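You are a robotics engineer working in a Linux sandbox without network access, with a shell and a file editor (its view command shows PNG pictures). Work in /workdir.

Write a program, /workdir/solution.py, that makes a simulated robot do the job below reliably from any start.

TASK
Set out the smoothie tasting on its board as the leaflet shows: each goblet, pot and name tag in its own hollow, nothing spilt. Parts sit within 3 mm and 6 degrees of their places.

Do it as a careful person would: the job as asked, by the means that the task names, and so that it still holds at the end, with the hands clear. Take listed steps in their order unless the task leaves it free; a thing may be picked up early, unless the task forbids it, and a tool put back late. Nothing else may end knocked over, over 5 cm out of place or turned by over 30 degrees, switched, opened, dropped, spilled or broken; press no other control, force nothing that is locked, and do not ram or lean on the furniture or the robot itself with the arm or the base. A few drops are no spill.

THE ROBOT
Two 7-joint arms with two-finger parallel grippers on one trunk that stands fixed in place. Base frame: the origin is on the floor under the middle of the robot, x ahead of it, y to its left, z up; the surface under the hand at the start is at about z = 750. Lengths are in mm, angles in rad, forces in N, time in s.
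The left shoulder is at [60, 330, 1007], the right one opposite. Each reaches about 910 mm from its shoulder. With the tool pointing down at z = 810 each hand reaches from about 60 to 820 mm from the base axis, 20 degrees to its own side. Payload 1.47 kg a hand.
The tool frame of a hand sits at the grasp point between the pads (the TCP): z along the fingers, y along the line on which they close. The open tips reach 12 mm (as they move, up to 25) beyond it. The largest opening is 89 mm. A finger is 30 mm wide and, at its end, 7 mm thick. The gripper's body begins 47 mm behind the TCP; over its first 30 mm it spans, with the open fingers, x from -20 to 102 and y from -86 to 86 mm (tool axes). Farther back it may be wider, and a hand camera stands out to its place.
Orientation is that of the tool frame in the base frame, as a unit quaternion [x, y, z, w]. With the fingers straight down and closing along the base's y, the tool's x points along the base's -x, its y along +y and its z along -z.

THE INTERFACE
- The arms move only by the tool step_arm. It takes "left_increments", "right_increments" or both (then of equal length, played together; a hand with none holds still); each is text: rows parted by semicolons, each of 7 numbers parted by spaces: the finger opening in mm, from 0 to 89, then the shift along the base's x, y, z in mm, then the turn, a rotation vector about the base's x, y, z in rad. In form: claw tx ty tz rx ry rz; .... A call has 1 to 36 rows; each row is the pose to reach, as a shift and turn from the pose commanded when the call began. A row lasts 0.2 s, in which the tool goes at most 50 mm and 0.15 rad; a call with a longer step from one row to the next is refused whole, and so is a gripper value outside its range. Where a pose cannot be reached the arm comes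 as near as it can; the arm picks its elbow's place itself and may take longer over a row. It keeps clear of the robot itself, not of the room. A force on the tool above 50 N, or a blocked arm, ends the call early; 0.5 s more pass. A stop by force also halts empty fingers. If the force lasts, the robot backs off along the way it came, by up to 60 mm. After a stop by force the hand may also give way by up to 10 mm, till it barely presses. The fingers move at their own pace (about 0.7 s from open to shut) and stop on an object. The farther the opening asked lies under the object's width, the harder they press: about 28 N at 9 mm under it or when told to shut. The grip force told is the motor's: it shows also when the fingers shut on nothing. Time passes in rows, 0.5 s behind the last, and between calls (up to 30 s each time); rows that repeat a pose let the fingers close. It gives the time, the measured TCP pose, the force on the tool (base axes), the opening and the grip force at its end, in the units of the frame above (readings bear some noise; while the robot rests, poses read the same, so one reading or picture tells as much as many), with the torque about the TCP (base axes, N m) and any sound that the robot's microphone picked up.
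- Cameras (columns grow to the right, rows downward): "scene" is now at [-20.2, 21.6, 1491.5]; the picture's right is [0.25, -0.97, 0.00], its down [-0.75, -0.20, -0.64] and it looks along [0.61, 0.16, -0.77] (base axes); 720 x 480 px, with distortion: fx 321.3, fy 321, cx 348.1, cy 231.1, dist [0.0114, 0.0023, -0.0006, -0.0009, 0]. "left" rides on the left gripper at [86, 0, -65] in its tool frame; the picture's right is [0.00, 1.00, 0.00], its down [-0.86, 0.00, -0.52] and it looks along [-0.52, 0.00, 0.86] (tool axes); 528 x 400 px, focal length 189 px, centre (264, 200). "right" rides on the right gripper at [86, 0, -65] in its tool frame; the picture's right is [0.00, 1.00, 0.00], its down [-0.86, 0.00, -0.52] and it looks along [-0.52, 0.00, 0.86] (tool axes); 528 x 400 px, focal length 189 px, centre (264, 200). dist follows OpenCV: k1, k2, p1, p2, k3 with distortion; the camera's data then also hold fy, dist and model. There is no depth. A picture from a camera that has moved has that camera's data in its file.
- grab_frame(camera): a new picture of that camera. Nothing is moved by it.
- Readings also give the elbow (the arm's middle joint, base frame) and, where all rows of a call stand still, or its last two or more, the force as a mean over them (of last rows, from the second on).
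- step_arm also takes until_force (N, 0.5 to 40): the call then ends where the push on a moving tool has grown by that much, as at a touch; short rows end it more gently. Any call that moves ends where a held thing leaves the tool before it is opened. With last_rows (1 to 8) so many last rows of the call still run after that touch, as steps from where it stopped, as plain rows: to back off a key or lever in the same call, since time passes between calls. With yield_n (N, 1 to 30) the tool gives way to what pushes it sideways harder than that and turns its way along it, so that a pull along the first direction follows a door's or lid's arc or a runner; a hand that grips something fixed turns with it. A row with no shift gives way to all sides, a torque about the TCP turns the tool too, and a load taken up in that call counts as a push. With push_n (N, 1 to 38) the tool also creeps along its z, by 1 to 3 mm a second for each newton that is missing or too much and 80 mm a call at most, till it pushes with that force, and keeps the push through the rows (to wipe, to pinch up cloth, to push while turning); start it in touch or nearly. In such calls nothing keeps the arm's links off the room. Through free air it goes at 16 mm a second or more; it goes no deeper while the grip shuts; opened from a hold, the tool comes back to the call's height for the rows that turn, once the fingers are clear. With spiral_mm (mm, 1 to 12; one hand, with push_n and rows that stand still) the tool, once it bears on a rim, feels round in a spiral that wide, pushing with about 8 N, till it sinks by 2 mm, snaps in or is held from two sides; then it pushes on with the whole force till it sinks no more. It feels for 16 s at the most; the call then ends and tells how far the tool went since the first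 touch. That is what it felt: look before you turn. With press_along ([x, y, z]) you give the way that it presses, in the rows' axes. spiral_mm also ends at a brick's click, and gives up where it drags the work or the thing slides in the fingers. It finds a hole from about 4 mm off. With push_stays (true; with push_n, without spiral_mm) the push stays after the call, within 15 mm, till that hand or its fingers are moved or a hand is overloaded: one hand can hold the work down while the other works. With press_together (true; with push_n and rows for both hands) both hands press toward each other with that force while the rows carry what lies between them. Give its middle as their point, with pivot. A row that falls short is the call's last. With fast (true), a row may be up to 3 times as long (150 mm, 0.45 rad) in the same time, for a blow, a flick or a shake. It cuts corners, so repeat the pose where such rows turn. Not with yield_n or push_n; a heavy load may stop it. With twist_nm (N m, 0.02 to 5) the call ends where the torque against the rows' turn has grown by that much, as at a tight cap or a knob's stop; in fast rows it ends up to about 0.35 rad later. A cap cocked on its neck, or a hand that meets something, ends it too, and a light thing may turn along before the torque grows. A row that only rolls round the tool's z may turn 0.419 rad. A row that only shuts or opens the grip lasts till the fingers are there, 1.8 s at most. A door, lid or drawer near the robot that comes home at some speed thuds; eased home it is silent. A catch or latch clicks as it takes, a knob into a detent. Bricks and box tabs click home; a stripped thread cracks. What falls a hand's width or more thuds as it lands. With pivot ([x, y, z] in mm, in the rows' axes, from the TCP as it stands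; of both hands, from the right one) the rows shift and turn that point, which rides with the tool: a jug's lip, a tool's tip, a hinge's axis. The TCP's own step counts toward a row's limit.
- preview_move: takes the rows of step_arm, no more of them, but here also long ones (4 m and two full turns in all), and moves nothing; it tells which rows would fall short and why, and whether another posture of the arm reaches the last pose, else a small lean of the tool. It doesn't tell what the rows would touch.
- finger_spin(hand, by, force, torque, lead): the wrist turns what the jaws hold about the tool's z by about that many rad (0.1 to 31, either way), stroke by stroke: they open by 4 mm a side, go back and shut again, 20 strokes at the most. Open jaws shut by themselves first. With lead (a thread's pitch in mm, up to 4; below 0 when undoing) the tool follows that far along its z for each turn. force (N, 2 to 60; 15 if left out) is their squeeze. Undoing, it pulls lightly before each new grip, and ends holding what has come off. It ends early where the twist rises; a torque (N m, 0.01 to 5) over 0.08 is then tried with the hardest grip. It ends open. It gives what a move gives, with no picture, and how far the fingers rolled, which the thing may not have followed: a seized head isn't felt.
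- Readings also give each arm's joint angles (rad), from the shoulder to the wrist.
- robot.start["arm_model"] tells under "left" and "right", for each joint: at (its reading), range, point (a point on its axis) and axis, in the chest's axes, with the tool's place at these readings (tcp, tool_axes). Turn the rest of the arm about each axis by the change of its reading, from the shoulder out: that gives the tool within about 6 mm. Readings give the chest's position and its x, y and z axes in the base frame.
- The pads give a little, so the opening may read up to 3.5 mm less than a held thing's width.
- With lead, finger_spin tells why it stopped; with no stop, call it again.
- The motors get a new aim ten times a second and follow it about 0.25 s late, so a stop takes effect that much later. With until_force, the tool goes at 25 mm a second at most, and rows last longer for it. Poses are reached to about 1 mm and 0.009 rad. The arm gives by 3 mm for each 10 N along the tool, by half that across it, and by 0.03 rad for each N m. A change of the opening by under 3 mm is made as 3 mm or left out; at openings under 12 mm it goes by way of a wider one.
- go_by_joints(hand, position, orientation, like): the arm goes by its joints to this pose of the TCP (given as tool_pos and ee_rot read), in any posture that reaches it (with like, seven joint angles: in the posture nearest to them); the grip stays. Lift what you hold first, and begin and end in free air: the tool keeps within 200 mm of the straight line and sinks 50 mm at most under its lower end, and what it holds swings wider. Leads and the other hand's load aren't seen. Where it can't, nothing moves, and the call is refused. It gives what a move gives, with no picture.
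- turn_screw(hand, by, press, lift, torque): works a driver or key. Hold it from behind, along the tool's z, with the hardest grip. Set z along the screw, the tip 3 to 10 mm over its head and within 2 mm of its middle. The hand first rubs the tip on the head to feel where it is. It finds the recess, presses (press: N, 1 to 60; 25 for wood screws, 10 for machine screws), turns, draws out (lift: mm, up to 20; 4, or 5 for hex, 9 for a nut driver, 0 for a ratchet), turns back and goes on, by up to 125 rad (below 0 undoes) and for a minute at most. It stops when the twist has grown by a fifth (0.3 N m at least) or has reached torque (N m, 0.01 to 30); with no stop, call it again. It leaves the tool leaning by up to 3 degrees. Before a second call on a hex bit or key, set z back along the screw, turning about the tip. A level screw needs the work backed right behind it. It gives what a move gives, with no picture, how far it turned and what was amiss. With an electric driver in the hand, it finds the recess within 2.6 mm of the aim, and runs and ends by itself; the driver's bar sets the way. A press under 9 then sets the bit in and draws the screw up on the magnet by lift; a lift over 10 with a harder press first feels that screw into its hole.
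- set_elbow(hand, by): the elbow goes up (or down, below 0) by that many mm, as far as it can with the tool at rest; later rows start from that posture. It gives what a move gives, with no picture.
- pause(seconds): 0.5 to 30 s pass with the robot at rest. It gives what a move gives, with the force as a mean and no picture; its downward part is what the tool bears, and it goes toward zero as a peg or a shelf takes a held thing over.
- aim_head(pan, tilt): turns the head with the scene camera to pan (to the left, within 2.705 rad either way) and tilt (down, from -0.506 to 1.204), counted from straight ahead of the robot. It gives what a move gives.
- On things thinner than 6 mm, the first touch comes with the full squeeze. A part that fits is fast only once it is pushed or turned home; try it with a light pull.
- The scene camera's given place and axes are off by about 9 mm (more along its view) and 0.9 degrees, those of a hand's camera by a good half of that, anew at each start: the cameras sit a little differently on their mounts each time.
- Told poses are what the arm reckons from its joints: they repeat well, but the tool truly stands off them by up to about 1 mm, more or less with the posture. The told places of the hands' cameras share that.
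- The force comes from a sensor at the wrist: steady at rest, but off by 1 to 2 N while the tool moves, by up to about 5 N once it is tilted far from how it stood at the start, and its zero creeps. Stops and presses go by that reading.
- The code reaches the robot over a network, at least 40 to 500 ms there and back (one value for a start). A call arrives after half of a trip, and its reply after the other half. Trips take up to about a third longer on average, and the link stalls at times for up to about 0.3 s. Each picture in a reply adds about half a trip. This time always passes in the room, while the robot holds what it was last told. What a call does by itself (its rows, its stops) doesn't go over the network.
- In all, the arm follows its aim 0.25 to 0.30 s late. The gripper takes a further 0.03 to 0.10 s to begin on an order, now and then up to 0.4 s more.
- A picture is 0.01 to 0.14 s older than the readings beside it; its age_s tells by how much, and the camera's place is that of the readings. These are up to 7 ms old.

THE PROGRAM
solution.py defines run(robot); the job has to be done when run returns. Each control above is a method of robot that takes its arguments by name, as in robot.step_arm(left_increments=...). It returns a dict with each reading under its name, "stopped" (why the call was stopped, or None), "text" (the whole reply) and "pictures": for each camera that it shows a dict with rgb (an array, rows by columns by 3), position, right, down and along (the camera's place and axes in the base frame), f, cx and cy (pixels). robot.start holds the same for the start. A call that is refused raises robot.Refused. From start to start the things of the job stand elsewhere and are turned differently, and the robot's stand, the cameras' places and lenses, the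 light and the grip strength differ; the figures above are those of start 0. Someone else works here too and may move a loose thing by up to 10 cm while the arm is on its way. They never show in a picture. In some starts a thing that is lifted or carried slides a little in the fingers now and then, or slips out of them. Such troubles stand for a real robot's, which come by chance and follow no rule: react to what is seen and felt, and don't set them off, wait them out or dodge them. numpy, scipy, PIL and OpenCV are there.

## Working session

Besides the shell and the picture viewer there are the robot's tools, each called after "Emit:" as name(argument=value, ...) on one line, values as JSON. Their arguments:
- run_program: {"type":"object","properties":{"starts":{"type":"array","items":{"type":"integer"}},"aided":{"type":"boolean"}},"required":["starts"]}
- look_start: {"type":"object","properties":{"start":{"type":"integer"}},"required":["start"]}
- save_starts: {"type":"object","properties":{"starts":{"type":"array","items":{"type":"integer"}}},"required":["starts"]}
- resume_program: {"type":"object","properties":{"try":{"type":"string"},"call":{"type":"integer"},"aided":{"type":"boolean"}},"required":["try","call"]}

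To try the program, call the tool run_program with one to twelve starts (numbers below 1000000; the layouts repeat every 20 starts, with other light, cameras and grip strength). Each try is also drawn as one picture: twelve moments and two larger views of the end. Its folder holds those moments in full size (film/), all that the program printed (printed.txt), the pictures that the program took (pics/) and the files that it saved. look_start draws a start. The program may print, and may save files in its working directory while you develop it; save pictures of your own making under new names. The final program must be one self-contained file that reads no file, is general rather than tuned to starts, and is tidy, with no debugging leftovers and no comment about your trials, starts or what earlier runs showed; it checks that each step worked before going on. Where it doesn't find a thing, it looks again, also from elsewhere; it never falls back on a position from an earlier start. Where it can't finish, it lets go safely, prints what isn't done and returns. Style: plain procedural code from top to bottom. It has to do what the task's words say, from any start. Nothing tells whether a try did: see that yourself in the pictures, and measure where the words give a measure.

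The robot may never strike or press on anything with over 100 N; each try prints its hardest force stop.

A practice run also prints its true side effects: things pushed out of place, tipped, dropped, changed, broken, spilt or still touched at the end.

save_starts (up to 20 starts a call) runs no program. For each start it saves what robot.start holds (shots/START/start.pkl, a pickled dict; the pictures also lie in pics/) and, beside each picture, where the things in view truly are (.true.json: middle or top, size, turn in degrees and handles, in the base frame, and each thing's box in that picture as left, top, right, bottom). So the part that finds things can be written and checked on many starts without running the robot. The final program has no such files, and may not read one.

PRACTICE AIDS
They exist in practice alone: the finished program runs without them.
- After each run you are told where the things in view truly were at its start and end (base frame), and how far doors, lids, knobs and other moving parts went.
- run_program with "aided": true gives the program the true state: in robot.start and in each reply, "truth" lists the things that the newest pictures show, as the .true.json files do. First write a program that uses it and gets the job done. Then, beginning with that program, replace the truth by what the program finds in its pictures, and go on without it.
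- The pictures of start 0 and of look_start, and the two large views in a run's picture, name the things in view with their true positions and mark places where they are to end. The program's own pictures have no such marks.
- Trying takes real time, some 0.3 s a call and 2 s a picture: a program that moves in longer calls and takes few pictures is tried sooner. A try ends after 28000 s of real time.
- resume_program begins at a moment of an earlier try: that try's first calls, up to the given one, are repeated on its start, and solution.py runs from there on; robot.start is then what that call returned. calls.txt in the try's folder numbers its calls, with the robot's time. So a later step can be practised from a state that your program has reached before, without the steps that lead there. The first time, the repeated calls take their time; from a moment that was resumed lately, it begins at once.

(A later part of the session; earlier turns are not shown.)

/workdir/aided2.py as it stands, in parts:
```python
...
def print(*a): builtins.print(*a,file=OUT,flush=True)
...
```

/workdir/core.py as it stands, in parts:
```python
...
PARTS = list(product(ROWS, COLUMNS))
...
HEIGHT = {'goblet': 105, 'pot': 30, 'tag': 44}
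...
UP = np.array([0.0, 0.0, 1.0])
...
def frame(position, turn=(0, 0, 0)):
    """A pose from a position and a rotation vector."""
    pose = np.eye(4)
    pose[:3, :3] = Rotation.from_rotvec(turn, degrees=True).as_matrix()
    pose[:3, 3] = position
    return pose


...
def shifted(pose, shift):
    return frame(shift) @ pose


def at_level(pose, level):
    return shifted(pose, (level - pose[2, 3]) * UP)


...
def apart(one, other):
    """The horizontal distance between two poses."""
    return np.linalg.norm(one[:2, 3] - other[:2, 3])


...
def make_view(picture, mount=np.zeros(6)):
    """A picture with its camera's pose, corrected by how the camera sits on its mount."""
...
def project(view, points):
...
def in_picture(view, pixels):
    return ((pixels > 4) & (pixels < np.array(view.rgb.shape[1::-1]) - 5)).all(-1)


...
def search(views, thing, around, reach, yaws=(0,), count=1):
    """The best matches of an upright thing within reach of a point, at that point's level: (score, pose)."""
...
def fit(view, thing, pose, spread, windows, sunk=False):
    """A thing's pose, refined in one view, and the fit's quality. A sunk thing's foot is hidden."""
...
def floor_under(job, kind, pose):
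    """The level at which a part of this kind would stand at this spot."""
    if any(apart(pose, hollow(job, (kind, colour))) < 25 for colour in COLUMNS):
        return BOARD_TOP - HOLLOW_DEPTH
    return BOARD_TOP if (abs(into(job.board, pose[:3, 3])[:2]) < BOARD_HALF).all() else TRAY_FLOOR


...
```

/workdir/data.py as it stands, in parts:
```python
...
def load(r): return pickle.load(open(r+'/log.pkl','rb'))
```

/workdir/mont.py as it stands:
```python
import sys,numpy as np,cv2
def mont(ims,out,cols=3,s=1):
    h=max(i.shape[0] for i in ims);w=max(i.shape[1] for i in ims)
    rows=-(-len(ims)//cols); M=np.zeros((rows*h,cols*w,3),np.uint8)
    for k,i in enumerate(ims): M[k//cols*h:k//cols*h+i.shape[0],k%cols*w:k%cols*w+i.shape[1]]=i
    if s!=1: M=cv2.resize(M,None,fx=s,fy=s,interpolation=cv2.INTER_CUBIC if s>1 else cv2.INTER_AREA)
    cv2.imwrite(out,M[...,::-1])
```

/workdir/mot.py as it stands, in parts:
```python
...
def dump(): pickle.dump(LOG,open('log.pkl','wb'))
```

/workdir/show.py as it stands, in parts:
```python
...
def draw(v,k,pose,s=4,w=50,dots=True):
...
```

```bash
cd /workdir; sed -n 285,385p core.py; cat show.py ed.py
```

```text
    pivot = PAD_HEIGHT.get(kind, 0)
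    change, quality = adjust(lambda change: [(view, placed(shape, varied(pose, change, pivot)))],
                             np.array(spread, float), colour, windows)
    return varied(pose, change, pivot), quality


def fit_mount(pictures, board):
    """From several pictures of the board by one hand: (its camera's mount, the board's pose, quality)."""
    views = [make_view(picture) for picture in pictures]
    told = [view.pose for view in views]
    _, board = search(views, ('board', 'wood'), board[:3, 3], 60, yaw_of(board) + np.arange(-6, 7, 2))[0]
    shape = outline('board', UP)

    def model(change):
        for view, pose in zip(views, told):
            view.pose = varied(pose, change[:6])
        edges = placed(shape, varied(board, change[6:]))
        return [(view, edges) for view in views]

    spread = np.array([8, 8, 8, 1, 1, 1, 20, 20, 0.7, 0.02, 0.02, 5])
    change, quality = adjust(model, spread, 'wood', (10, 7, 4, 2, 2))
    return change[:6], varied(board, change[6:]), quality


# ---------------------------------------------------------------- what stands where

def look(job):
    return make_view(job.robot.grab_frame(camera=job.hand)['pictures'][job.hand], job.mounts[job.hand])


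def hollow(job, part):
    """The pose of a part that sits in its place."""
    return job.board @ frame([ROWS[part[0]], COLUMNS[part[1]], -HOLLOW_DEPTH])


def is_seated(job, part, pose):
    goal = hollow(job, part)
    turned = part[0] == 'tag' and abs(yaw_of(pose) - yaw_of(goal)) > 6
    return apart(pose, goal) < 3 and pose[2, 3] < goal[2, 3] + 4.5 and not turned


def floor_under(job, kind, pose):
    """The level at which a part of this kind would stand at this spot."""
    if any(apart(pose, hollow(job, (kind, colour))) < 25 for colour in COLUMNS):
        return BOARD_TOP - HOLLOW_DEPTH
    return BOARD_TOP if (abs(into(job.board, pose[:3, 3])[:2]) < BOARD_HALF).all() else TRAY_FLOOR


def track_board(job, view):
    """Update the board's pose, seeking it anew if it has been moved. Tells whether it was seen."""
    thing, spread = ('board', 'wood'), [2, 2, 0.7, 0.02, 0.02, 0.5]
    board, quality = fit(view, thing, job.board, spread, (4, 2, 2))
    if quality < 0.5:
        yaws = yaw_of(job.board) + np.arange(-30, 31, 2)
        for _, guess in search([view], thing, job.board[:3, 3], 120, yaws, 3):
            board, quality = max((board, quality), fit(view, thing, guess, spread, (8, 4, 2, 2)), key=lambda f: f[1])
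    if quality > 0.35:
        job.board = board
    return quality > 0.35


def locate(job, view, part, around, reach, least=0.9):
    """Seek an upright part near a pose and note where it stands. Tells whether it was seen.

    A sighting's merit must reach `least`, or less where the picture is burnt out.
    """
    kind = part[0]
    yaws = np.arange(-45, 46, 15) if kind == 'tag' else (0,)
    spread = [5, 5, 0.7, 0.05, 0.05, 8 if kind == 'tag' else 0.01]
    floors = [TRAY_FLOOR]
    if apart(around, job.board) < reach + 170:
        floors += [BOARD_TOP - HOLLOW_DEPTH, BOARD_TOP]
    best, best_merit = None, least - 0.6 * (view.rgb[..., 1] > 250).mean()
    for floor in floors:
        for score, guess in search([view], part, at_level(around, floor)[:3, 3], reach, yaws, 3):
            if score > 0.06 and best_merit < 1.3 and floor_under(job, kind, guess) == floor:
                sunk = kind == 'tag' or floor == BOARD_TOP - HOLLOW_DEPTH
                pose, quality = fit(view, part, guess, spread, (4, 3, 2), sunk)
                merit = quality + 2 * min(score, 0.3)
                if merit > best_merit:
                    best, best_merit = frame(pose[:3, 3], yaw_of(pose) * UP), merit
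    if best is not None:
        job.parts[part] = best
    return best is not None


def scan(job, wanted):
    """Look down from the hand, update the wanted parts and list those that were seen."""
    view = look(job)
    if apart(tool(job), job.board) < 200:
        track_board(job, view)
    return [part for part in wanted
            if (locate(job, view, part, job.parts[part], 130) if part in job.parts
                else locate(job, view, part, tool(job), 260))]


def find_held(job, view, part, sunk=False):
    """The pose of the part in the fingers, where it may have slid or swung; None if it is not seen."""
    expected = tool(job) @ np.linalg.inv(job.grip)
    spread = [3, 3, 3, 3, 3, 2 if part[0] == 'tag' else 0.01]
    fits = [fit(view, part, expected, spread, (5, 3, 2), sunk)]
import pickle,sys,numpy as np
from core import *
import core
from mont import mont
def toolof(l):
    return frame(l['reading'][l['hand']+'_tool_pos'],Rotation.from_quat(l['reading'][l['hand']+'_ee_rot']).as_rotvec(degrees=True))
def tpose(l,k):
    t=l['truth'][k]; return frame([*t['centre'][:2],t['centre'][2]-HEIGHT[k[0]]/2],(t['yaw']+90)*UP*(k[0]=='tag'))
def draw(v,k,pose,s=4,w=50,dots=True):
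    sh=placed(outline(k[0],into(pose,v.pose[:3,3])),pose); px=project(v,sh[:,0]); e,n,f=find_edges(v,sh,k[1],3)
    c=((px.max(0)+px.min(0))/2).round().astype(int); x0,y0=c[0]-w,c[1]-w
    A=np.float32([[s,0,-x0*s+(s-1)/2],[0,s,-y0*s+(s-1)/2]])
    im=cv2.warpAffine(v.rgb.astype(np.uint8),A,(int(2*w*s),int(2*w*s)),flags=cv2.INTER_CUBIC)
    if dots:
      for p,q,ok in zip(px,e,f):
        cv2.circle(im,tuple((A@[*p,1]).round().astype(int)),1,(255,0,255),-1)
        if ok: cv2.circle(im,tuple((A@[*q,1]).round().astype(int)),1,(0,255,255),-1)
    return im[::-1,::-1]
if __name__=='__main__':
    ims=[]
    for a in sys.argv[2:]:
        r,ns=a.split(':'); ns=[int(n) for n in ns.split(',')]
        for l in pickle.load(open(f'runs/{r}/log.pkl','rb')):
            if l['n'] in ns:
                if sys.argv[1]=='full': ims.append(l['pic']['rgb'][::-1,::-1]); continue
                w=int(sys.argv[1]); ims.append(draw(make_view(l['pic'],l['mount']),l['part'],tpose(l,l['part']),200/w,w))
    mont(ims,'pics/b.png',3 if sys.argv[1]=='full' else 4)
s=open('core.py').read()
def rep(a,b):
    global s
    assert s.count(a)==1,(s.count(a),a)
    s=s.replace(a,b)
def save():
    open('core.py','w').write(s); open('solution.py','w').write(s+open('tail.py').read())
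```

```bash
cd /workdir; ls runs/012_start11 runs/012_start11/pics | head -40; grep -v '^.* !! locate' runs/012_start11/out.txt | sed -n 1,90p | cut -c1-200
```

```text
runs/012_start11:
calls.txt
film
film.png
log.pkl
out.txt
pics
printed.txt
solution.py

runs/012_start11/pics:
000_left.json
000_left.png
000_right.json
000_right.png
000_scene.json
000_scene.png
003_scene.json
003_scene.png
006_right.json
006_right.png
009_right.json
009_right.png
011_right.json
011_right.png
014_right.json
014_right.png
020_left.json
020_left.png
023_left.json
023_left.png
025_left.json
025_left.png
029_left.json
029_left.png
031_left.json
031_left.png
033_left.json
033_left.png
036_left.json
10 t16    cal right [4.9, 4.0, -2.1, -0.9, -0.2, 0.0] [444.8, 168.3, 774.1]
13 t19    survey ('right',) 5
21 t32    cal left [-0.9, 0.8, 12.2, 0.1, -0.0, -0.1] [446.2, 169.3, 773.6]
24 t36    survey ('left',) 10
24 t36    plan ('left', 0, 0, 71)
26 t38    locate ['scan'] ('goblet', 'red') True [-0.3, 0.2, 0.2] [0.76, 0.15, 0.75]
26 t38    plan ('left', 0, 0, 71)
28 t40    locate ['pick', 'stayed'] ('goblet', 'red') True [-0.2, 0.1, 0.8] [0.91]
30 t42    locate ['pick', 'stayed'] ('goblet', 'red') True [-0.5, 0.5, 1.0] [0.91]
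32 t46    locate ['pick', 'stayed'] ('goblet', 'red') True [-0.5, 0.2, 0.8] [0.76]
36 t53    held  rel hollow [-0.7, -0.0, 121.8] turn [-0.0, 0.1, -0.1] err [0.1, 0.1, -0.8] 0 q 0.41 w 50.8 F [0.0, 0.2, -1.1]
38 t55    held  rel hollow [0.1, 0.0, 20.3] turn [0.3, -0.1, -0.1] err [-0.2, 0.9, -0.2] 0 q 0.49 w 50.8 F [0.1, 0.2, -1.1]
40 t57    held sunk rel hollow [-0.0, -0.2, 7.7] turn [0.2, 0.1, -0.1] err [-1.1, 0.7, 0.1] 0 q 0.37 w 50.8 F [0.3, 0.1, -1.1]
42 t58    held  rel hollow [0.0, -0.1, 22.2] turn [0.3, -0.1, -0.1] err [-0.3, 0.7, -0.3] 0 q 0.42 w 50.8 F [0.0, 0.2, -1.3]
44 t62    held sunk rel hollow [-0.1, -0.2, -0.0] turn [0.1, -0.0, -0.1] err [-0.4, 0.7, -0.5] 0 q 0.8 w 50.8 F [0.3, 0.2, 0.2]
47 t64    locate ['stayed'] ('goblet', 'red') True [0.2, 0.5, 0.7] [0.98]
47 t64 == ok ('goblet', 'red') [0.0, 0.0, 0.0] (0, -90.0)
47 t64    plan ('left', 0, 0, 71)
51 t70    locate ['scan'] ('goblet', 'blue') True [-0.4, 0.3, 0.6] [0.87, 0.09]
51 t70    plan ('left', 0, 0, 71)
53 t71    locate ['pick', 'stayed'] ('goblet', 'blue') True [-0.1, 0.3, 0.9] [0.88]
55 t72    locate ['pick', 'stayed'] ('goblet', 'blue') True [-0.3, 0.4, 0.8] [0.87]
57 t76    locate ['pick', 'stayed'] ('goblet', 'blue') True [-0.5, 0.4, 1.1] [0.85, 0.15, 0.68]
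61 t82    held  rel hollow [0.0, -1.7, 122.3] turn [-0.3, -0.0, 0.0] err [-0.1, 0.6, -0.1] 0 q 0.85 w 50.8 F [0.1, 0.4, -1.1]
63 t84    held  rel hollow [0.5, 1.6, 19.2] turn [0.4, -0.2, -0.1] err [0.2, 0.3, -0.3] 0 q 0.86 w 50.8 F [0.3, 0.5, -1.2]
65 t86    held  rel hollow [0.0, -0.2, 20.4] turn [-0.2, 0.2, -0.1] err [0.2, 1.0, -0.0] 0 q 0.85 w 50.8 F [0.1, 0.3, -1.0]
67 t89    held sunk rel hollow [-0.3, -0.4, -0.0] turn [-0.0, 0.2, -0.1] err [-0.2, 0.6, -0.5] 0 q 0.45 w 50.8 F [0.2, 0.2, 0.3]
70 t91    locate ['stayed'] ('goblet', 'blue') True [0.2, 0.9, 0.7] [0.97]
70 t91 == ok ('goblet', 'blue') [0.0, -1.0, 0.0] (0, -90.0)
70 t91    plan ('left', -45, 0, 71)
74 t96    locate ['scan'] ('goblet', 'green') True [-0.4, 0.3, 0.6] [0.81, 0.22, 0.8]
74 t96    plan ('left', 0, 0, 71)
76 t99    locate ['pick', 'stayed'] ('goblet', 'green') True [-0.3, 0.5, 1.0] [0.87]
78 t100    locate ['pick', 'stayed'] ('goblet', 'green') True [-0.3, 0.7, 1.1] [0.88]
80 t104    locate ['pick', 'stayed'] ('goblet', 'green') True [-0.2, -0.0, 0.9] [0.72, 0.08, 0.56]
84 t110    held  rel hollow [0.1, 0.4, 123.1] turn [0.8, -0.1, 0.0] err [0.0, -0.2, 0.6] 0 q 0.48 w 50.8 F [0.2, 0.2, -1.0]
86 t112    held  rel hollow [0.1, 0.5, 18.7] turn [-0.8, -0.0, 0.0] err [0.1, 0.2, 0.3] 1 q 0.65 w 50.8 F [0.0, 0.0, -1.1]
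88 t115    held sunk rel hollow [-0.0, -0.6, 0.5] turn [-0.9, 0.3, 0.0] err [-0.7, -0.8, -0.1] 1 q 0.2 w 50.8 F [0.3, 0.2, 0.0]
91 t118    locate ['stayed'] ('goblet', 'green') True [-0.2, 0.8, 0.7] [0.95]
91 t118 == ok ('goblet', 'green') [1.0, 0.0, 0.0] (0, -90.0)
91 t118    plan ('left', 0, 0, 71)
95 t123    locate ['scan'] ('goblet', 'yellow') True [-0.4, 1.0, 0.4] [0.88, 0.25]
95 t123    plan ('left', 0, 0, 71)
97 t125    locate ['pick', 'stayed'] ('goblet', 'yellow') True [-0.1, 1.1, 0.7] [0.92]
99 t126    locate ['pick', 'stayed'] ('goblet', 'yellow') True [-0.4, 0.5, 0.7] [0.93]
101 t130    locate ['pick', 'stayed'] ('goblet', 'yellow') True [-0.3, 0.9, 0.7] [0.72, 0.12, 0.61]
105 t137    held  rel hollow [1.3, -0.7, 123.3] turn [0.7, -0.2, 0.0] err [0.2, -1.3, 0.8] 0 q 0.44 w 50.8 F [0.3, 0.0, -0.9]
107 t140    held  rel hollow [0.8, 0.1, 20.3] turn [-0.1, -0.3, 0.1] err [-0.4, 0.2, 0.8] 1 q 0.24 w 50.8 F [0.6, 0.1, -0.8]
109 t141    held  rel hollow [-1.6, 0.7, 19.6] turn [0.2, 0.4, 0.0] err [-0.2, -0.5, 1.1] 1 q 0.22 w 50.8 F [0.4, 0.1, -1.0]
111 t142    held  rel hollow [0.7, -0.5, 19.8] turn [-0.1, -0.3, 0.1] err [0.4, -1.3, 0.3] 1 q 0.19 w 50.8 F [0.2, 0.0, -0.8]
113 t145    held sunk rel hollow [0.3, 0.8, 1.5] turn [0.4, -0.1, 0.0] err [-0.7, 0.6, 1.0] 1 q 0.18 w 50.8 F [0.2, 0.1, 0.4]
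116 t148    locate ['stayed'] ('goblet', 'yellow') True [0.3, 1.0, 0.6] [0.9, 0.22, 0.21, 0.15]
116 t148 == ok ('goblet', 'yellow') [1.0, 0.0, 0.0] (0, -89.0)
120 t153    survey ('left', 20, 270) 10
122 t154    survey ('left', 120, 330) 10
125 t159    locate ['survey', 'scan'] ('pot', 'red') True [-1.2, 1.3, -0.0] [0.41, 0.29, 0.25]
125 t159    survey ('right', 20, 270) 12
125 t159    plan ('right', -15, 25, 61.5)
127 t161    locate ['scan'] ('pot', 'red') True [-0.9, 1.2, -0.1] [0.43, 0.41, 0.31]
127 t161    plan ('right', -30, 25, 61.5)
129 t163    locate ['pick', 'stayed'] ('pot', 'red') True [-0.1, -0.9, -0.3] [0.57, 0.51]
131 t164    locate ['pick', 'stayed'] ('pot', 'red') True [0.1, -0.3, -0.1] [0.61, 0.53]
133 t167    locate ['pick', 'stayed'] ('pot', 'red') True [2.3, -0.6, -0.8] [0.65, 0.61, 0.59]
137 t174    held  rel hollow [2.2, -1.0, 57.5] turn [0.5, 0.5, 0.4] err [4.1, -2.1, -1.6] 1 q 0.78 w 41.2 F [-0.1, 0.0, -0.5]
139 t176    held  rel hollow [-3.4, 0.6, 21.9] turn [-0.2, 1.1, -0.1] err [1.7, -0.4, -1.2] 1 q 0.69 w 41.2 F [0.4, -0.1, -0.6]
141 t177    held  rel hollow [2.5, -0.9, 19.4] turn [0.8, 0.1, -0.1] err [3.4, -1.1, -2.6] 2 q 0.71 w 41.2 F [0.1, 0.2, -0.2]
143 t178    held  rel hollow [-2.6, 1.3, 20.1] turn [-0.7, -0.3, -0.0] err [1.1, 0.4, -1.9] 2 q 0.61 w 41.2 F [0.3, 0.1, -0.4]
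145 t179    held  rel hollow [-0.3, 0.2, 20.6] turn [-1.2, -0.1, 0.0] err [1.6, 0.4, -1.5] 2 q 0.69 w 41.2 F [0.4, 0.5, -0.5]
147 t183    held sunk rel hollow [0.3, 0.2, -0.8] turn [-1.0, -0.3, -0.0] err [1.0, 0.5, -1.8] 2 q 0.62 w 41.2 F [0.2, 0.5, 0.2]
150 t185    locate ['stayed'] ('pot', 'red') True [-2.8, -1.1, -0.3] [0.5, 0.35]
150 t185 == ok ('pot', 'red') [-1.0, 0.0, 0.0] (0, -60.0)
150 t185    plan ('right', 0, 0, 61.5)
156 t194    survey ('right', 20, 270) 12
156 t194    plan ('right', 0, 0, 61.5)
160 t199    locate ['survey', 'scan'] ('pot', 'blue') True [-2.1, -0.1, -0.0] [0.94]
160 t199    survey ('right', 20, 270) 12
160 t199    plan ('right', 0, 0, 61.5)
164 t204    locate ['survey', 'scan'] ('pot', 'blue') True [-2.9, -0.2, 0.0] [0.71, 0.33, 0.39]
164 t204    survey ('right', 20, 270) 12
164 t204    plan ('right', 0, 0, 61.5)
168 t208    locate ['survey', 'scan'] ('pot', 'blue') True [-2.4, -0.5, 0.0] [0.86, 0.41, 0.88]
168 t208    survey ('right', 20, 270) 12
168 t208    plan ('right', 0, 0, 61.5)
172 t213    locate ['survey', 'scan'] ('pot', 'blue') True [-2.5, -0.8, -0.0] [0.88, 0.43, 0.9]
172 t213    survey ('right', 20, 270) 12
172 t213    plan ('right', 0, 0, 61.5)
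176 t216    locate ['survey', 'scan'] ('pot', 'blue') True [-2.9, -0.5, -0.0] [0.78, 0.33, 0.43]
176 t216    survey ('right', 20, 270) 12
176 t216    plan ('right', 0, 0, 61.5)
180 t221    locate ['survey', 'scan'] ('pot', 'blue') True [-2.3, -1.3, -0.0] [0.88, 0.43, 0.43]
```

```bash
cd /workdir; python3 - <<'E'
import pickle
L=pickle.load(open('runs/012_start11/log.pkl','rb'))
print([(l['n'],l['hand'][0]) for l in L])
E
python3 show.py full 012_start11:13,127,154,255,313,315
```

```text
[(3, 's'), (6, 'r'), (8, 'r'), (10, 'r'), (13, 'r'), (17, 'l'), (19, 'l'), (21, 'l'), (24, 'l'), (26, 'l'), (28, 'l'), (30, 'l'), (32, 'l'), (36, 'l'), (38, 'l'), (40, 'l'), (42, 'l'), (44, 'l'), (47, 'l'), (51, 'l'), (53, 'l'), (55, 'l'), (57, 'l'), (61, 'l'), (63, 'l'), (65, 'l'), (67, 'l'), (70, 'l'), (74, 'l'), (76, 'l'), (78, 'l'), (80, 'l'), (84, 'l'), (86, 'l'), (88, 'l'), (91, 'l'), (95, 'l'), (97, 'l'), (99, 'l'), (101, 'l'), (105, 'l'), (107, 'l'), (109, 'l'), (111, 'l'), (113, 'l'), (116, 'l'), (120, 'l'), (122, 'l'), (125, 'r'), (127, 'r'), (129, 'r'), (131, 'r'), (133, 'r'), (137, 'r'), (139, 'r'), (141, 'r'), (143, 'r'), (145, 'r'), (147, 'r'), (150, 'r'), (154, 'r'), (156, 'r'), (158, 'r'), (160, 'r'), (162, 'r'), (164, 'r'), (166, 'r'), (168, 'r'), (170, 'r'), (172, 'r'), (174, 'r'), (176, 'r'), (178, 'r'), (180, 'r'), (182, 'r'), (184, 'r'), (186, 'r'), (188, 'r'), (190, 'r'), (194, 'r'), (196, 'r'), (198, 'r'), (200, 'r'), (202, 'r'), (205, 'r'), (209, 'l'), (211, 'l'), (213, 'l'), (215, 'l'), (219, 'l'), (221, 'l'), (223, 'l'), (225, 'l'), (227, 'l'), (230, 'l'), (234, 'l'), (236, 'l'), (238, 'l'), (240, 'l'), (244, 'l'), (246, 'l'), (248, 'l'), (251, 'l'), (255, 'l'), (257, 'l'), (259, 'l'), (263, 'r'), (265, 'r'), (267, 'r'), (269, 'r'), (271, 'r'), (273, 'r'), (275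, 'r'), (279, 'r'), (281, 'r'), (283, 'r'), (285, 'r'), (287, 'r'), (289, 'r'), (291, 'r'), (294, 'l'), (296, 'l'), (298, 'l'), (301, 'r'), (303, 'r'), (305, 'r'), (309, 'r'), (311, 'r'), (313, 'r'), (315, 'r'), (319, 'r'), (321, 'r'), (323, 'r'), (325, 'r'), (329, 'r'), (331, 'r'), (333, 'r'), (335, 'r'), (339, 'r'), (341, 'r'), (345, 'r'), (347, 'r'), (351, 'r'), (353, 'r'), (357, 'r'), (359, 'r'), (363, 'r'), (365, 'r'), (369, 'r'), (371, 'r'), (375, 'r'), (377, 'r'), (381, 'r'), (383, 'r')]
```

View /workdir/pics/b.png

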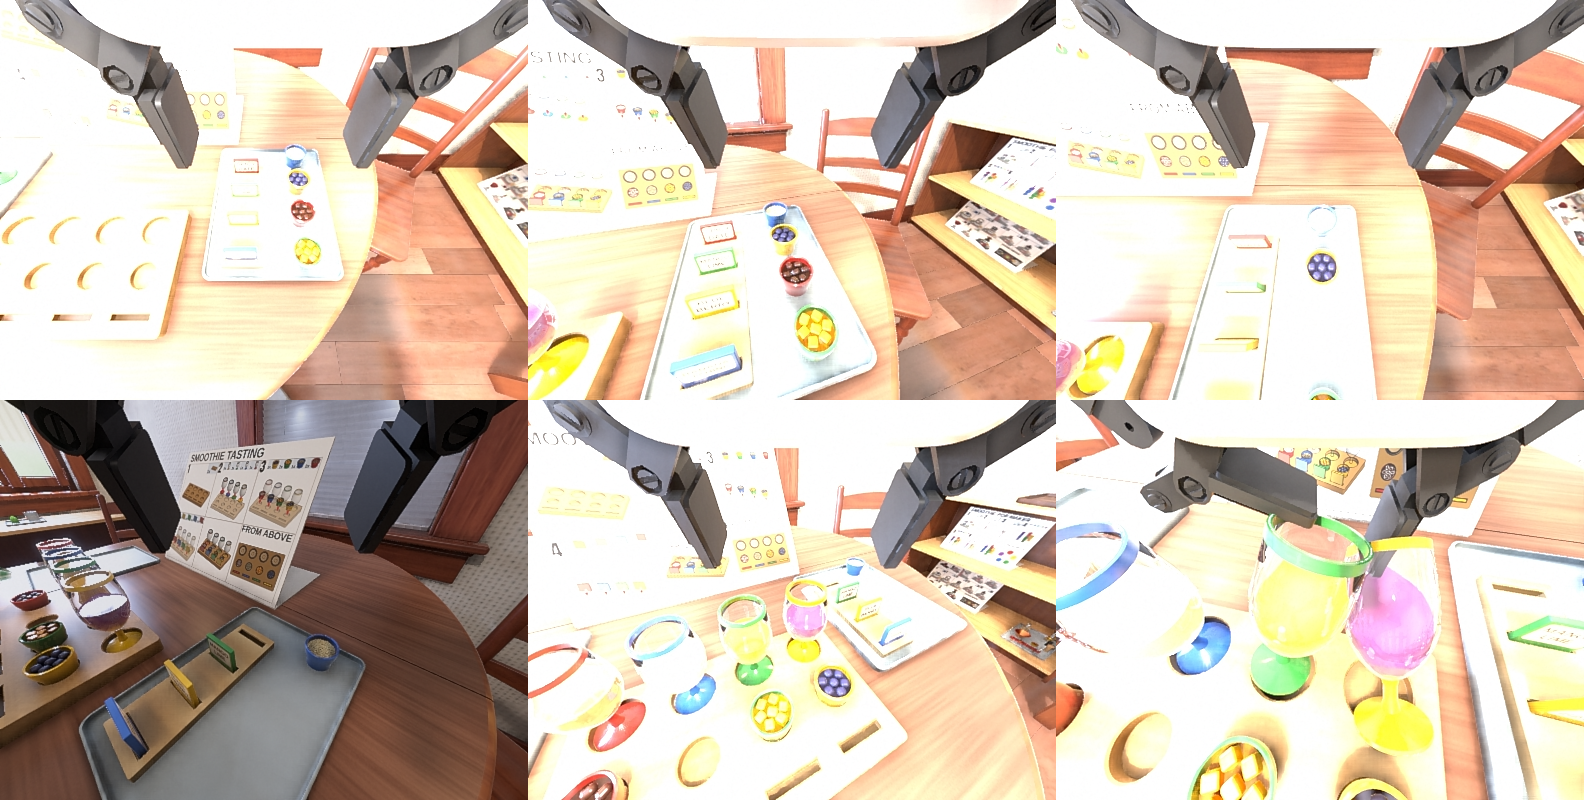

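```bash
cd /workdir; sed -n 385,402p core.py; cat > ev.py <<'E'
"""offline: true/false candidate stats for locate"""
import pickle,sys,glob,numpy as np
from multiprocessing import Pool
import importlib
C=importlib.import_module(sys.argv[1])
from types import SimpleNamespace as NS
def toolof(l):
    return C.frame(l['reading'][l['hand']+'_tool_pos'],C.Rotation.from_quat(l['reading'][l['hand']+'_ee_rot']).as_rotvec(degrees=True))
def tpose(l,k):
    t=l['truth'][k]; return C.frame([*t['centre'][:2],t['centre'][2]-C.HEIGHT[k[0]]/2],(t['yaw']+90)*C.UP*(k[0]=='tag'))
def one(f):
    out=[]; L=pickle.load(open(f,'rb')); run=f.split('/')[1]; last=None
    for l in L:
        if l['hand']=='scene' or l['mount'] is None or l['stack'][-1]!='scan': continue
        key=(tuple(np.round(toolof(l)[:3,3]/8)),l['part'])
        if key==last: continue
        last=key
        v=C.make_view(l['pic'],l['mount']); job=NS(board=l['board'],parts={},done=set())
        for k in C.PARTS:
            if k not in l['truth'] or l['truth'][k]['tilt']>5: continue
            if 'survey' not in l['stack'] and k!=l['part']: continue
            tp=tpose(l,k); px=C.project(v,tp[:3,3]+20*C.UP)
            vis=bool(C.in_picture(v,px)) and C.apart(tp,toolof(l))<240
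            yaws=np.arange(-45,46,15) if k[0]=='tag' else (0,)
            spread=[5,5,.7,.05,.05,8 if k[0]=='tag' else .01]
            for floor in (754,763,773):
                for score,g in C.search([v],k,C.at_level(toolof(l),floor)[:3,3],260,yaws,3):
                    if score>.03 and C.floor_under(job,k[0],g)==floor:
                        p,q=C.fit(v,k,g,spread,(4,3,2),k[0]=='tag' or floor==763)
                        out.append(dict(run=run,n=l['n'],part=k,vis=vis,score=score,q=q,err=p[:3,3]-tp[:3,3],floor=floor,pose=p,survey='survey' in l['stack'],dist=C.apart(tp,toolof(l))))
            out.append(dict(run=run,n=l['n'],part=k,vis=vis,score=0,q=0,err=np.array([999,0,0]),floor=0,pose=None,survey='survey' in l['stack'],dist=C.apart(tp,toolof(l))))
    return out
if __name__=='__main__':
    fs=sorted(sum([glob.glob(f'runs/{a}/log.pkl') for a in sys.argv[3:]],[]))
    with Pool(2) as p: R=sum(p.map(one,fs,1),[])
    pickle.dump(R,open(sys.argv[2],'wb')); print(len(R))
E
export OMP_NUM_THREADS=1 OPENBLAS_NUM_THREADS=1; time python3 ev.py core ev0.pkl '011*' '012*'
cat > st.py <<'E'
import pickle,sys,numpy as np,collections
R=pickle.load(open(sys.argv[1],'rb'))
G=collections.defaultdict(list)
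for r in R: G[(r['run'],r['n'],r['part'])].append(r)
m=lambda r:r['q']+2*min(r['score'],.3)
for burnt in (0,1):
  print('burnt' if burnt else 'normal')
  for kind in ('goblet','pot','tag'):
    for col in ('red','blue','green','yellow'):
        T=[];F=[];E=[]
        for (run,n,p),c in G.items():
            if p!=(kind,col) or (run=='012_start11')!=burnt: continue
            t=[r for r in c if np.hypot(*r['err'][:2])<7]; f=[r for r in c if np.hypot(*r['err'][:2])>25]
            if c[0]['vis']:
                b=max(t,key=m) if t else None
                T.append((m(b),b['q'],b['score'],run[4:],n) if t else (0,0,0,run[4:],n))
                if b: E.append(np.hypot(*b['err'][:2]))
            b=max(f,key=m); F.append((m(b),b['q'],b['score'],run[4:],n))
        T.sort();F.sort(reverse=True)
        fm=lambda x:'%.2f(%.2f,%.2f %s:%d)'%(x[0],x[1],x[2],x[3][5:],x[4])
        if T: print(kind,col,len(T),'true',fm(T[0]),np.round(np.percentile([t[0] for t in T],[10,25,50]),2),'err',np.round(np.percentile(E,[50,90,100]),1) if E else '','false',fm(F[0]),np.round(np.percentile([t[0] for t in F],[90]),2))
E
python3 st.py ev0.pkl
```

```text
    fits = [fit(view, part, expected, spread, (5, 3, 2), sunk)]
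    if fits[0][1] < 0.8:
        changes = [(0, 0, 6, 0, 0, 0), (0, 0, -6, 0, 0, 0), (0, 0, -12, 0, 0, 0), (0, 0, 0, 0, 8, 0), (0, 0, 0, 0, -8, 0)]
        for change in np.array(changes, float):
            guess = varied(expected, change, PAD_HEIGHT[part[0]])
            pose, quality = fit(view, part, guess, spread, (8, 5, 3, 2), sunk)
            fits.append((pose, quality - 0.05))
    pose, quality = max(fits, key=lambda f: f[1])
    if quality < 0.3:
        return None
    job.grip = np.linalg.inv(pose) @ tool(job)
    return pose


# ---------------------------------------------------------------- moving an arm

def tool(job):
    turn = Rotation.from_quat(job.reading[job.hand + '_ee_rot']).as_rotvec(degrees=True)
3909
normal
goblet red 29 true 1.21(0.71,0.25 102:26) [1.24 1.3  1.37] err [1.1 1.7 1.9] false 0.62(0.34,0.14 5:13) [0.59]
goblet blue 29 true 0.96(0.62,0.17 1:118) [1.16 1.25 1.31] err [0.7 1.7 2. ] false 0.42(0.33,0.05 104:149) [0.35]
goblet green 32 true 0.94(0.51,0.22 118:24) [1.22 1.25 1.29] err [1.1 1.7 2. ] false 0.40(0.32,0.04 16:13) [0.38]
goblet yellow 36 true 0.00(0.00,0.00 104:149) [0.6  1.14 1.29] err [1.5 2.1 2.4] false 1.15(0.81,0.17 119:24) [0.96]
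pot red 42 true 0.83(0.40,0.21 104:145) [0.92 0.95 1.  ] err [1.2 2.1 2.7] false 0.82(0.51,0.15 102:13) [0.8]
pot blue 36 true 1.02(0.75,0.14 106:13) [1.09 1.14 1.23] err [1.3 2.5 2.9] false 0.84(0.29,0.27 102:24) [0.68]
pot green 36 true 1.08(0.75,0.17 106:166) [1.14 1.21 1.33] err [0.8 2.  2.4] false 0.76(0.51,0.12 5:24) [0.72]
pot yellow 36 true 1.19(0.76,0.21 5:181) [1.21 1.25 1.3 ] err [1.  2.4 3.6] false 0.76(0.57,0.10 16:123) [0.67]
tag red 36 true 1.52(0.92,0.41 104:149) [1.54 1.55 1.57] err [1.1 1.8 2.6] false 0.99(0.39,0.30 1:118) [0.76]
tag blue 36 true 1.01(0.41,0.33 1:129) [1.15 1.32 1.46] err [1.  2.  2.6] false 0.92(0.38,0.27 16:120) [0.86]
tag green 36 true 1.38(0.78,0.44 1:129) [1.43 1.52 1.53] err [1.  1.8 2.9] false 0.97(0.42,0.27 103:24) [0.9]
tag yellow 36 true 1.08(0.53,0.28 104:149) [1.21 1.28 1.37] err [1.  1.5 3.2] false 0.95(0.53,0.21 103:24) [0.89]
burnt
goblet red 5 true 1.23(0.74,0.24 11:26) [1.34 1.5  1.51] err [1.3 1.4 1.4] false 0.76(0.45,0.16 11:257) [0.57]
goblet blue 5 true 0.24(0.00,0.12 11:296) [0.24 0.25 0.25] err [2.3 3.6 3.8] false 0.34(0.20,0.07 11:122) [0.32]
goblet green 20 true 0.83(0.55,0.14 11:156) [0.87 0.9  0.94] err [2.  2.6 2.7] false 0.25(0.19,0.03 11:120) [0.23]
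goblet yellow 18 true 1.13(0.62,0.25 11:301) [1.15 1.17 1.19] err [2.9 3.2 3.3] false 0.87(0.61,0.13 11:24) [0.56]
pot red 5 true 0.47(0.31,0.08 11:13) [0.54 0.64 0.79] err [1.5 2.6 3.2] false 0.57(0.41,0.08 11:24) [0.52]
pot blue 27 true 0.00(0.00,0.00 11:154) [0.2  0.52 1.  ] err [2.6 3.  3.3] false 0.77(0.27,0.25 11:24) [0.6]
pot green 20 true 0.00(0.00,0.00 11:176) [0.82 0.91 0.98] err [1.  1.3 1.5] false 0.81(0.73,0.04 11:13) [0.47]
pot yellow 20 true 0.96(0.50,0.23 11:331) [1.04 1.09 1.21] err [0.7 1.6 2.8] false 0.97(0.70,0.14 11:321) [0.63]
tag red 10 true 0.00(0.00,0.00 11:13) [0.96 1.12 1.21] err [1.5 1.8 2.1] false 0.95(0.36,0.30 11:296) [0.85]
tag blue 20 true 0.00(0.00,0.00 11:13) [0. 0. 0.] err [0.2 0.2 0.2] false 0.91(0.39,0.26 11:298) [0.85]
tag green 24 true 0.00(0.00,0.00 11:13) [0. 0. 0.] err [1.4 1.4 1.4] false 1.03(0.43,0.34 11:329) [0.91]
tag yellow 26 true 0.00(0.00,0.00 11:13) [0. 0. 0.] err  false 1.09(0.49,0.34 11:375) [0.95]
real	1m0.818s
user	1m39.248s
sys	0m6.623s
```

```bash
cd /workdir; cat > sf.py <<'E'
import pickle,sys,numpy as np,collections,cv2
from show import *
R=pickle.load(open(sys.argv[1],'rb'))
G=collections.defaultdict(list)
for r in R: G[(r['run'],r['n'],r['part'])].append(r)
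m=lambda r:r.get('merit',r['q']+2*min(r['score'],.3))
F=[];T=[]
for (run,n,p),c in G.items():
    if (run=='012_start11')!=(len(sys.argv)>3): continue
    f=[r for r in c if np.hypot(*r['err'][:2])>25 and r['pose'] is not None]
    if f: F.append(max(f,key=m))
    t=[r for r in c if np.hypot(*r['err'][:2])<7]
    if t and c[0]['vis']: T.append(max(t,key=m))
X=sorted(F,key=m,reverse=True) if sys.argv[2]=='f' else sorted(T,key=m)
cnt=collections.Counter(); ims=[]; logs={}
for r in X:
    cnt[r['part']]+=1
    if cnt[r['part']]>3: continue
    if r['run'] not in logs: logs={r['run']:{l['n']:l for l in pickle.load(open(f"runs/{r['run']}/log.pkl",'rb'))}}
    l=logs[r['run']][r['n']]
    im=np.ascontiguousarray(draw(make_view(l['pic'],l['mount']),r['part'],r['pose'],3.5,36))
    cv2.putText(im,'%s %s %.2f'%(*r['part'],m(r)),(2,14),0,.5,(255,255,255),3);cv2.putText(im,'%s %s %.2f'%(*r['part'],m(r)),(2,14),0,.5,(0,0,0),1)
    ims.append(im)
    if len(ims)==18: break
mont(ims,'pics/b.png',6)
E
python3 sf.py ev0.pkl f; cp pics/b.png pics/a.png; python3 sf.py ev0.pkl t
```

```text
(no output)
```

View /workdir/pics/a.png

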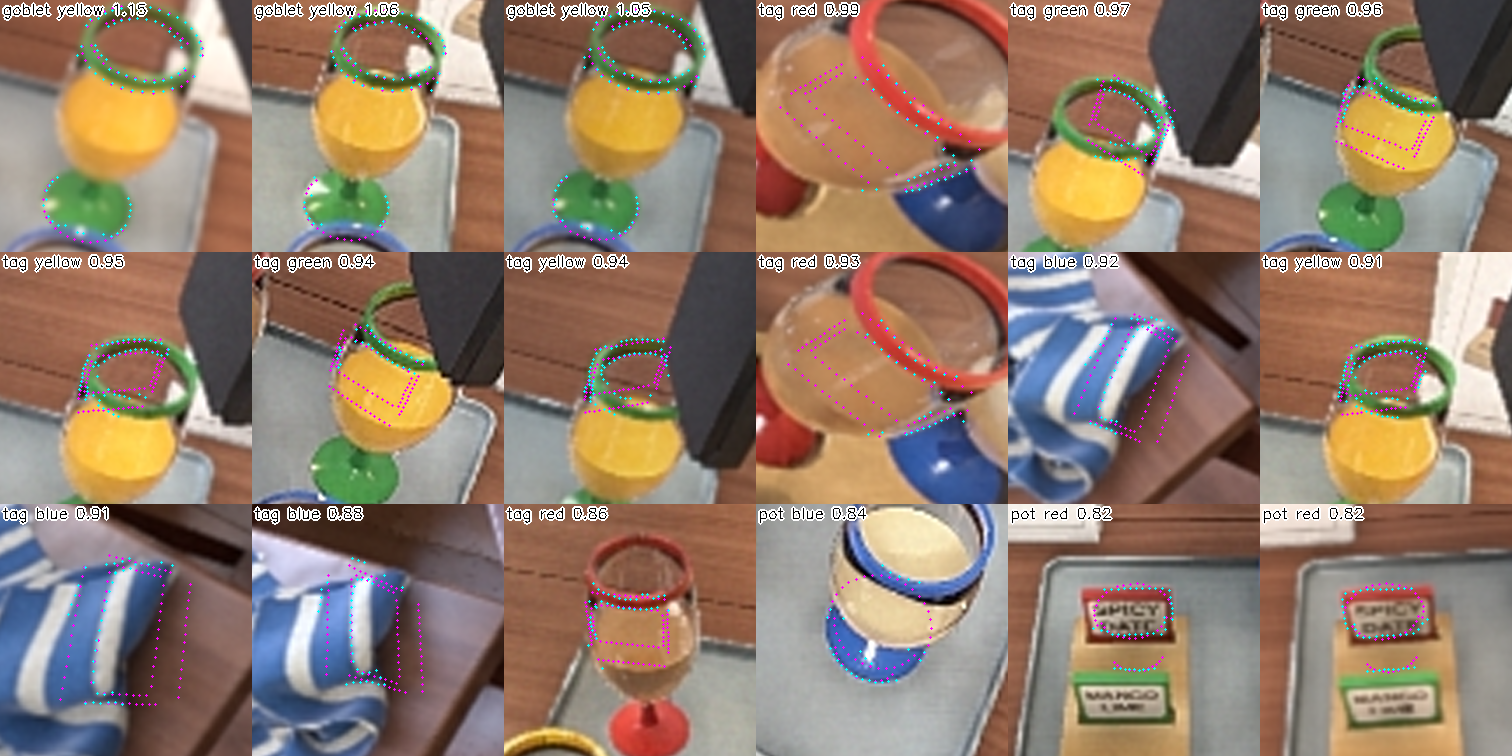

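View /workdir/pics/b.png

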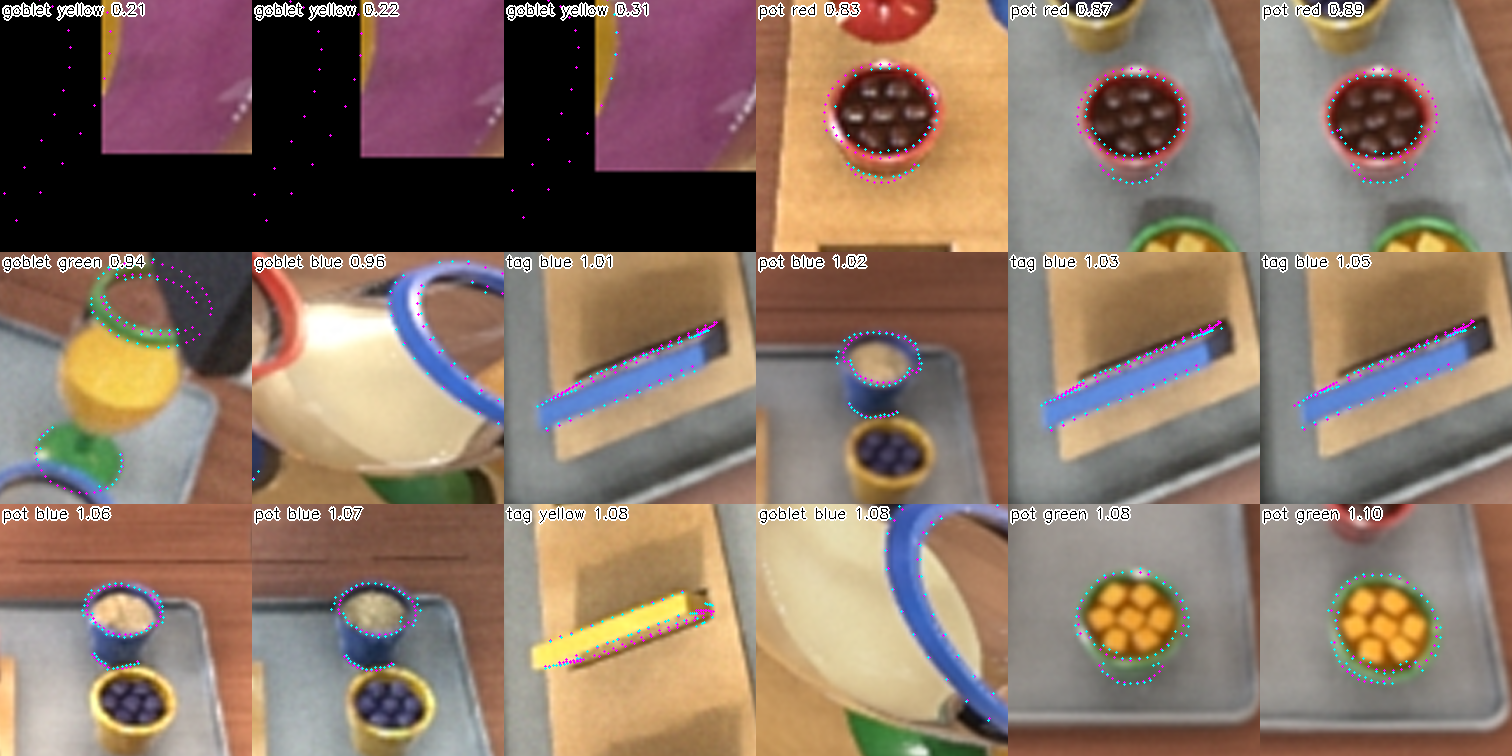

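```bash
cd /workdir; cat > mk.py <<'E'
"""cache of cropped fit cases"""
import pickle,glob,sys,numpy as np
from show import *
cases=[]
for f in sorted(sum([glob.glob(f'runs/{a}/log.pkl') for a in sys.argv[1:]],[])):
    run=f.split('/')[1]; seen=set()
    for l in pickle.load(open(f,'rb')):
        if l['hand']=='scene' or l['mount'] is None: continue
        top=l['stack'][-1]
        ks=[l['part']] if 'survey' not in l['stack'] else PARTS
        for k in ks:
            if k not in l['truth'] or (l['truth'][k]['tilt']>5): continue
            v=make_view(l['pic'],l['mount']); tp=tpose(l,k)
            if not in_picture(v,project(v,tp[:3,3]+HEIGHT[k[0]]*UP)) or apart(tp,toolof(l))>240: continue
            mode='survey' if 'survey' in l['stack'] else top if top!='stayed' else 'pick' if 'pick' in l['stack'] else 'after'
            key=(k,mode,tuple(np.round(toolof(l)[:3,3]/15)))
            if key in seen: continue
            seen.add(key)
            b=l['truth'].get('tasting board'); be=l['board'][:3,3]-[*b['centre'][:2],773]
            cases.append(dict(run=run,n=l['n'],part=k,mode=mode,tp=tp,be=be,pic=l['pic'],mount=l['mount'],tool=toolof(l)))
pickle.dump(cases,open('cases.pkl','wb')); print(len(cases))
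E
python3 mk.py '011*' '012*'; ls -la cases.pkl
cat > fe.py <<'E'
import pickle,sys,numpy as np,importlib,collections
from multiprocessing import Pool
C=importlib.import_module(sys.argv[1])
K=pickle.load(open('cases.pkl','rb'))
kinds=sys.argv[2].split(',') if len(sys.argv)>2 else ['goblet','pot','tag']
def one(i):
    c=K[i];k=c['part'];rng=np.random.default_rng(i)
    v=C.make_view(c['pic'],c['mount']); held=c['mode'] in('line_up','insert')
    ref=C.shifted(c['tp'],c['be']*(1 if held or c['mode']=='after' else .5)*[1,1,held])
    g=C.shifted(ref,[*rng.normal(0,1.5,2),rng.normal(0,1.5)*held])
    if held: p,q=C.fit(v,k,g,[3,3,3,3,3,2 if k[0]=='tag' else .01],(5,3,2),c['mode']=='insert')
    else: p,q=C.fit(v,k,g,[5,5,.7,.05,.05,8 if k[0]=='tag' else .01],(4,3,2),k[0]=='tag' or c['mode']=='after')
    return q,(p@[0,0,C.HEIGHT[k[0]]/2,1]-ref@[0,0,C.HEIGHT[k[0]]/2,1])[:3]
if __name__=='__main__':
    I=[i for i,c in enumerate(K) if c['part'][0] in kinds]
    with Pool(2) as p: R=p.map(one,I,20)
    pickle.dump((I,R),open('fe.pkl','wb'))
    for kind in kinds:
      for col in C.COLUMNS:
        s='%-6s %-6s'%(kind,col)
        for modes in (('survey','scan'),('pick',),('line_up',),('insert',),('after',)):
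            X=[r for i,r in zip(I,R) if K[i]['part']==(kind,col) and K[i]['mode'] in modes and K[i]['run']!='012_start11']
            q=np.array([x[0] for x in X]); e=np.array([np.hypot(*x[1][:2]) for x in X])
            s+=' |%s q%.2f/%.2f e%.1f/%.1f'%(modes[0][:2],np.percentile(q,5),np.median(q),np.sqrt((e**2).mean()),e.max())
        X=[r for i,r in zip(I,R) if K[i]['part']==(kind,col) and K[i]['run']=='012_start11' and abs(K[i]['pic']['rgb'].mean())>170]
        if X: s+=' |B q%.2f e%.1f'%(np.median([x[0] for x in X]),np.median([np.hypot(*x[1][:2]) for x in X]))
        print(s)
E
export OMP_NUM_THREADS=1 OPENBLAS_NUM_THREADS=1; time python3 fe.py core
```

```text
1382
-rw-r--r-- 1 agent agent 777207238 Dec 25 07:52 cases.pkl
goblet red    |su q0.74/0.85 e1.2/2.2 |pi q0.55/0.79 e1.0/2.0 |li q0.45/0.68 e0.9/1.9 |in q0.37/0.62 e1.5/3.1 |af q0.54/0.72 e0.8/1.4
goblet blue   |su q0.77/0.86 e0.7/1.4 |pi q0.65/0.84 e0.9/1.6 |li q0.53/0.66 e1.0/1.9 |in q0.12/0.58 e1.6/3.1 |af q0.88/0.95 e1.0/1.6
goblet green  |su q0.50/0.78 e1.0/1.8 |pi q0.62/0.80 e0.8/1.4 |li q0.44/0.65 e0.9/1.7 |in q0.23/0.47 e2.4/4.8 |af q0.81/0.90 e0.7/1.2 |B q0.45 e1.9
goblet yellow |su q0.58/0.88 e1.7/4.1 |pi q0.58/0.75 e1.3/2.3 |li q0.46/0.64 e0.9/2.1 |in q0.24/0.46 e1.8/3.0 |af q0.68/0.77 e1.2/2.1 |B q0.54 e2.7
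pot    red    |su q0.46/0.57 e1.4/2.5 |pi q0.62/0.75 e1.3/2.9 |li q0.38/0.82 e1.6/4.4 |in q0.38/0.65 e0.9/2.2 |af q0.48/0.62 e1.3/2.9 |B q0.57 e1.4
pot    blue   |su q0.75/0.87 e1.3/3.0 |pi q0.61/0.84 e1.0/2.6 |li q0.64/0.82 e1.1/3.4 |in q0.55/0.72 e0.9/1.4 |af q0.60/0.72 e1.1/1.9 |B q0.45 e2.4
pot    green  |su q0.68/0.84 e0.8/1.7 |pi q0.77/0.86 e0.7/1.2 |li q0.73/0.84 e0.8/1.6 |in q0.62/0.72 e0.9/1.7 |af q0.62/0.75 e0.9/1.4 |B q0.73 e0.6
pot    yellow |su q0.78/0.90 e1.2/3.0 |pi q0.69/0.78 e1.0/1.7 |li q0.73/0.80 e0.8/1.3 |in q0.62/0.68 e0.7/1.2 |af q0.52/0.65 e0.7/1.1 |B q0.92 e1.3
tag    red    |su q0.92/0.96 e1.1/1.7 |pi q0.91/0.95 e1.5/7.2 |li q0.64/0.97 e1.0/4.0 |in q0.74/0.97 e1.7/6.0 |af q0.90/0.92 e0.6/0.9 |B q0.78 e0.4
tag    blue   |su q0.48/0.88 e1.4/5.0 |pi q0.93/0.97 e0.7/1.5 |li q0.93/0.98 e0.6/1.2 |in q0.62/0.99 e1.8/6.1 |af q0.92/0.96 e0.5/0.8 |B q0.24 e0.2
tag    green  |su q0.83/0.94 e0.9/1.6 |pi q0.90/0.93 e0.8/1.5 |li q0.57/0.96 e1.7/5.7 |in q0.84/0.99 e1.1/3.2 |af q0.89/0.93 e0.6/1.1 |B q0.57 e1.0
tag    yellow |su q0.67/0.86 e1.1/2.9 |pi q0.49/0.93 e1.4/5.1 |li q0.74/0.97 e1.4/5.7 |in q0.41/0.95 e1.3/3.8 |af q0.91/0.92 e0.7/1.0 |B q0.93 e0.4
real	0m6.609s
user	0m12.092s
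sys	0m0.348s
```

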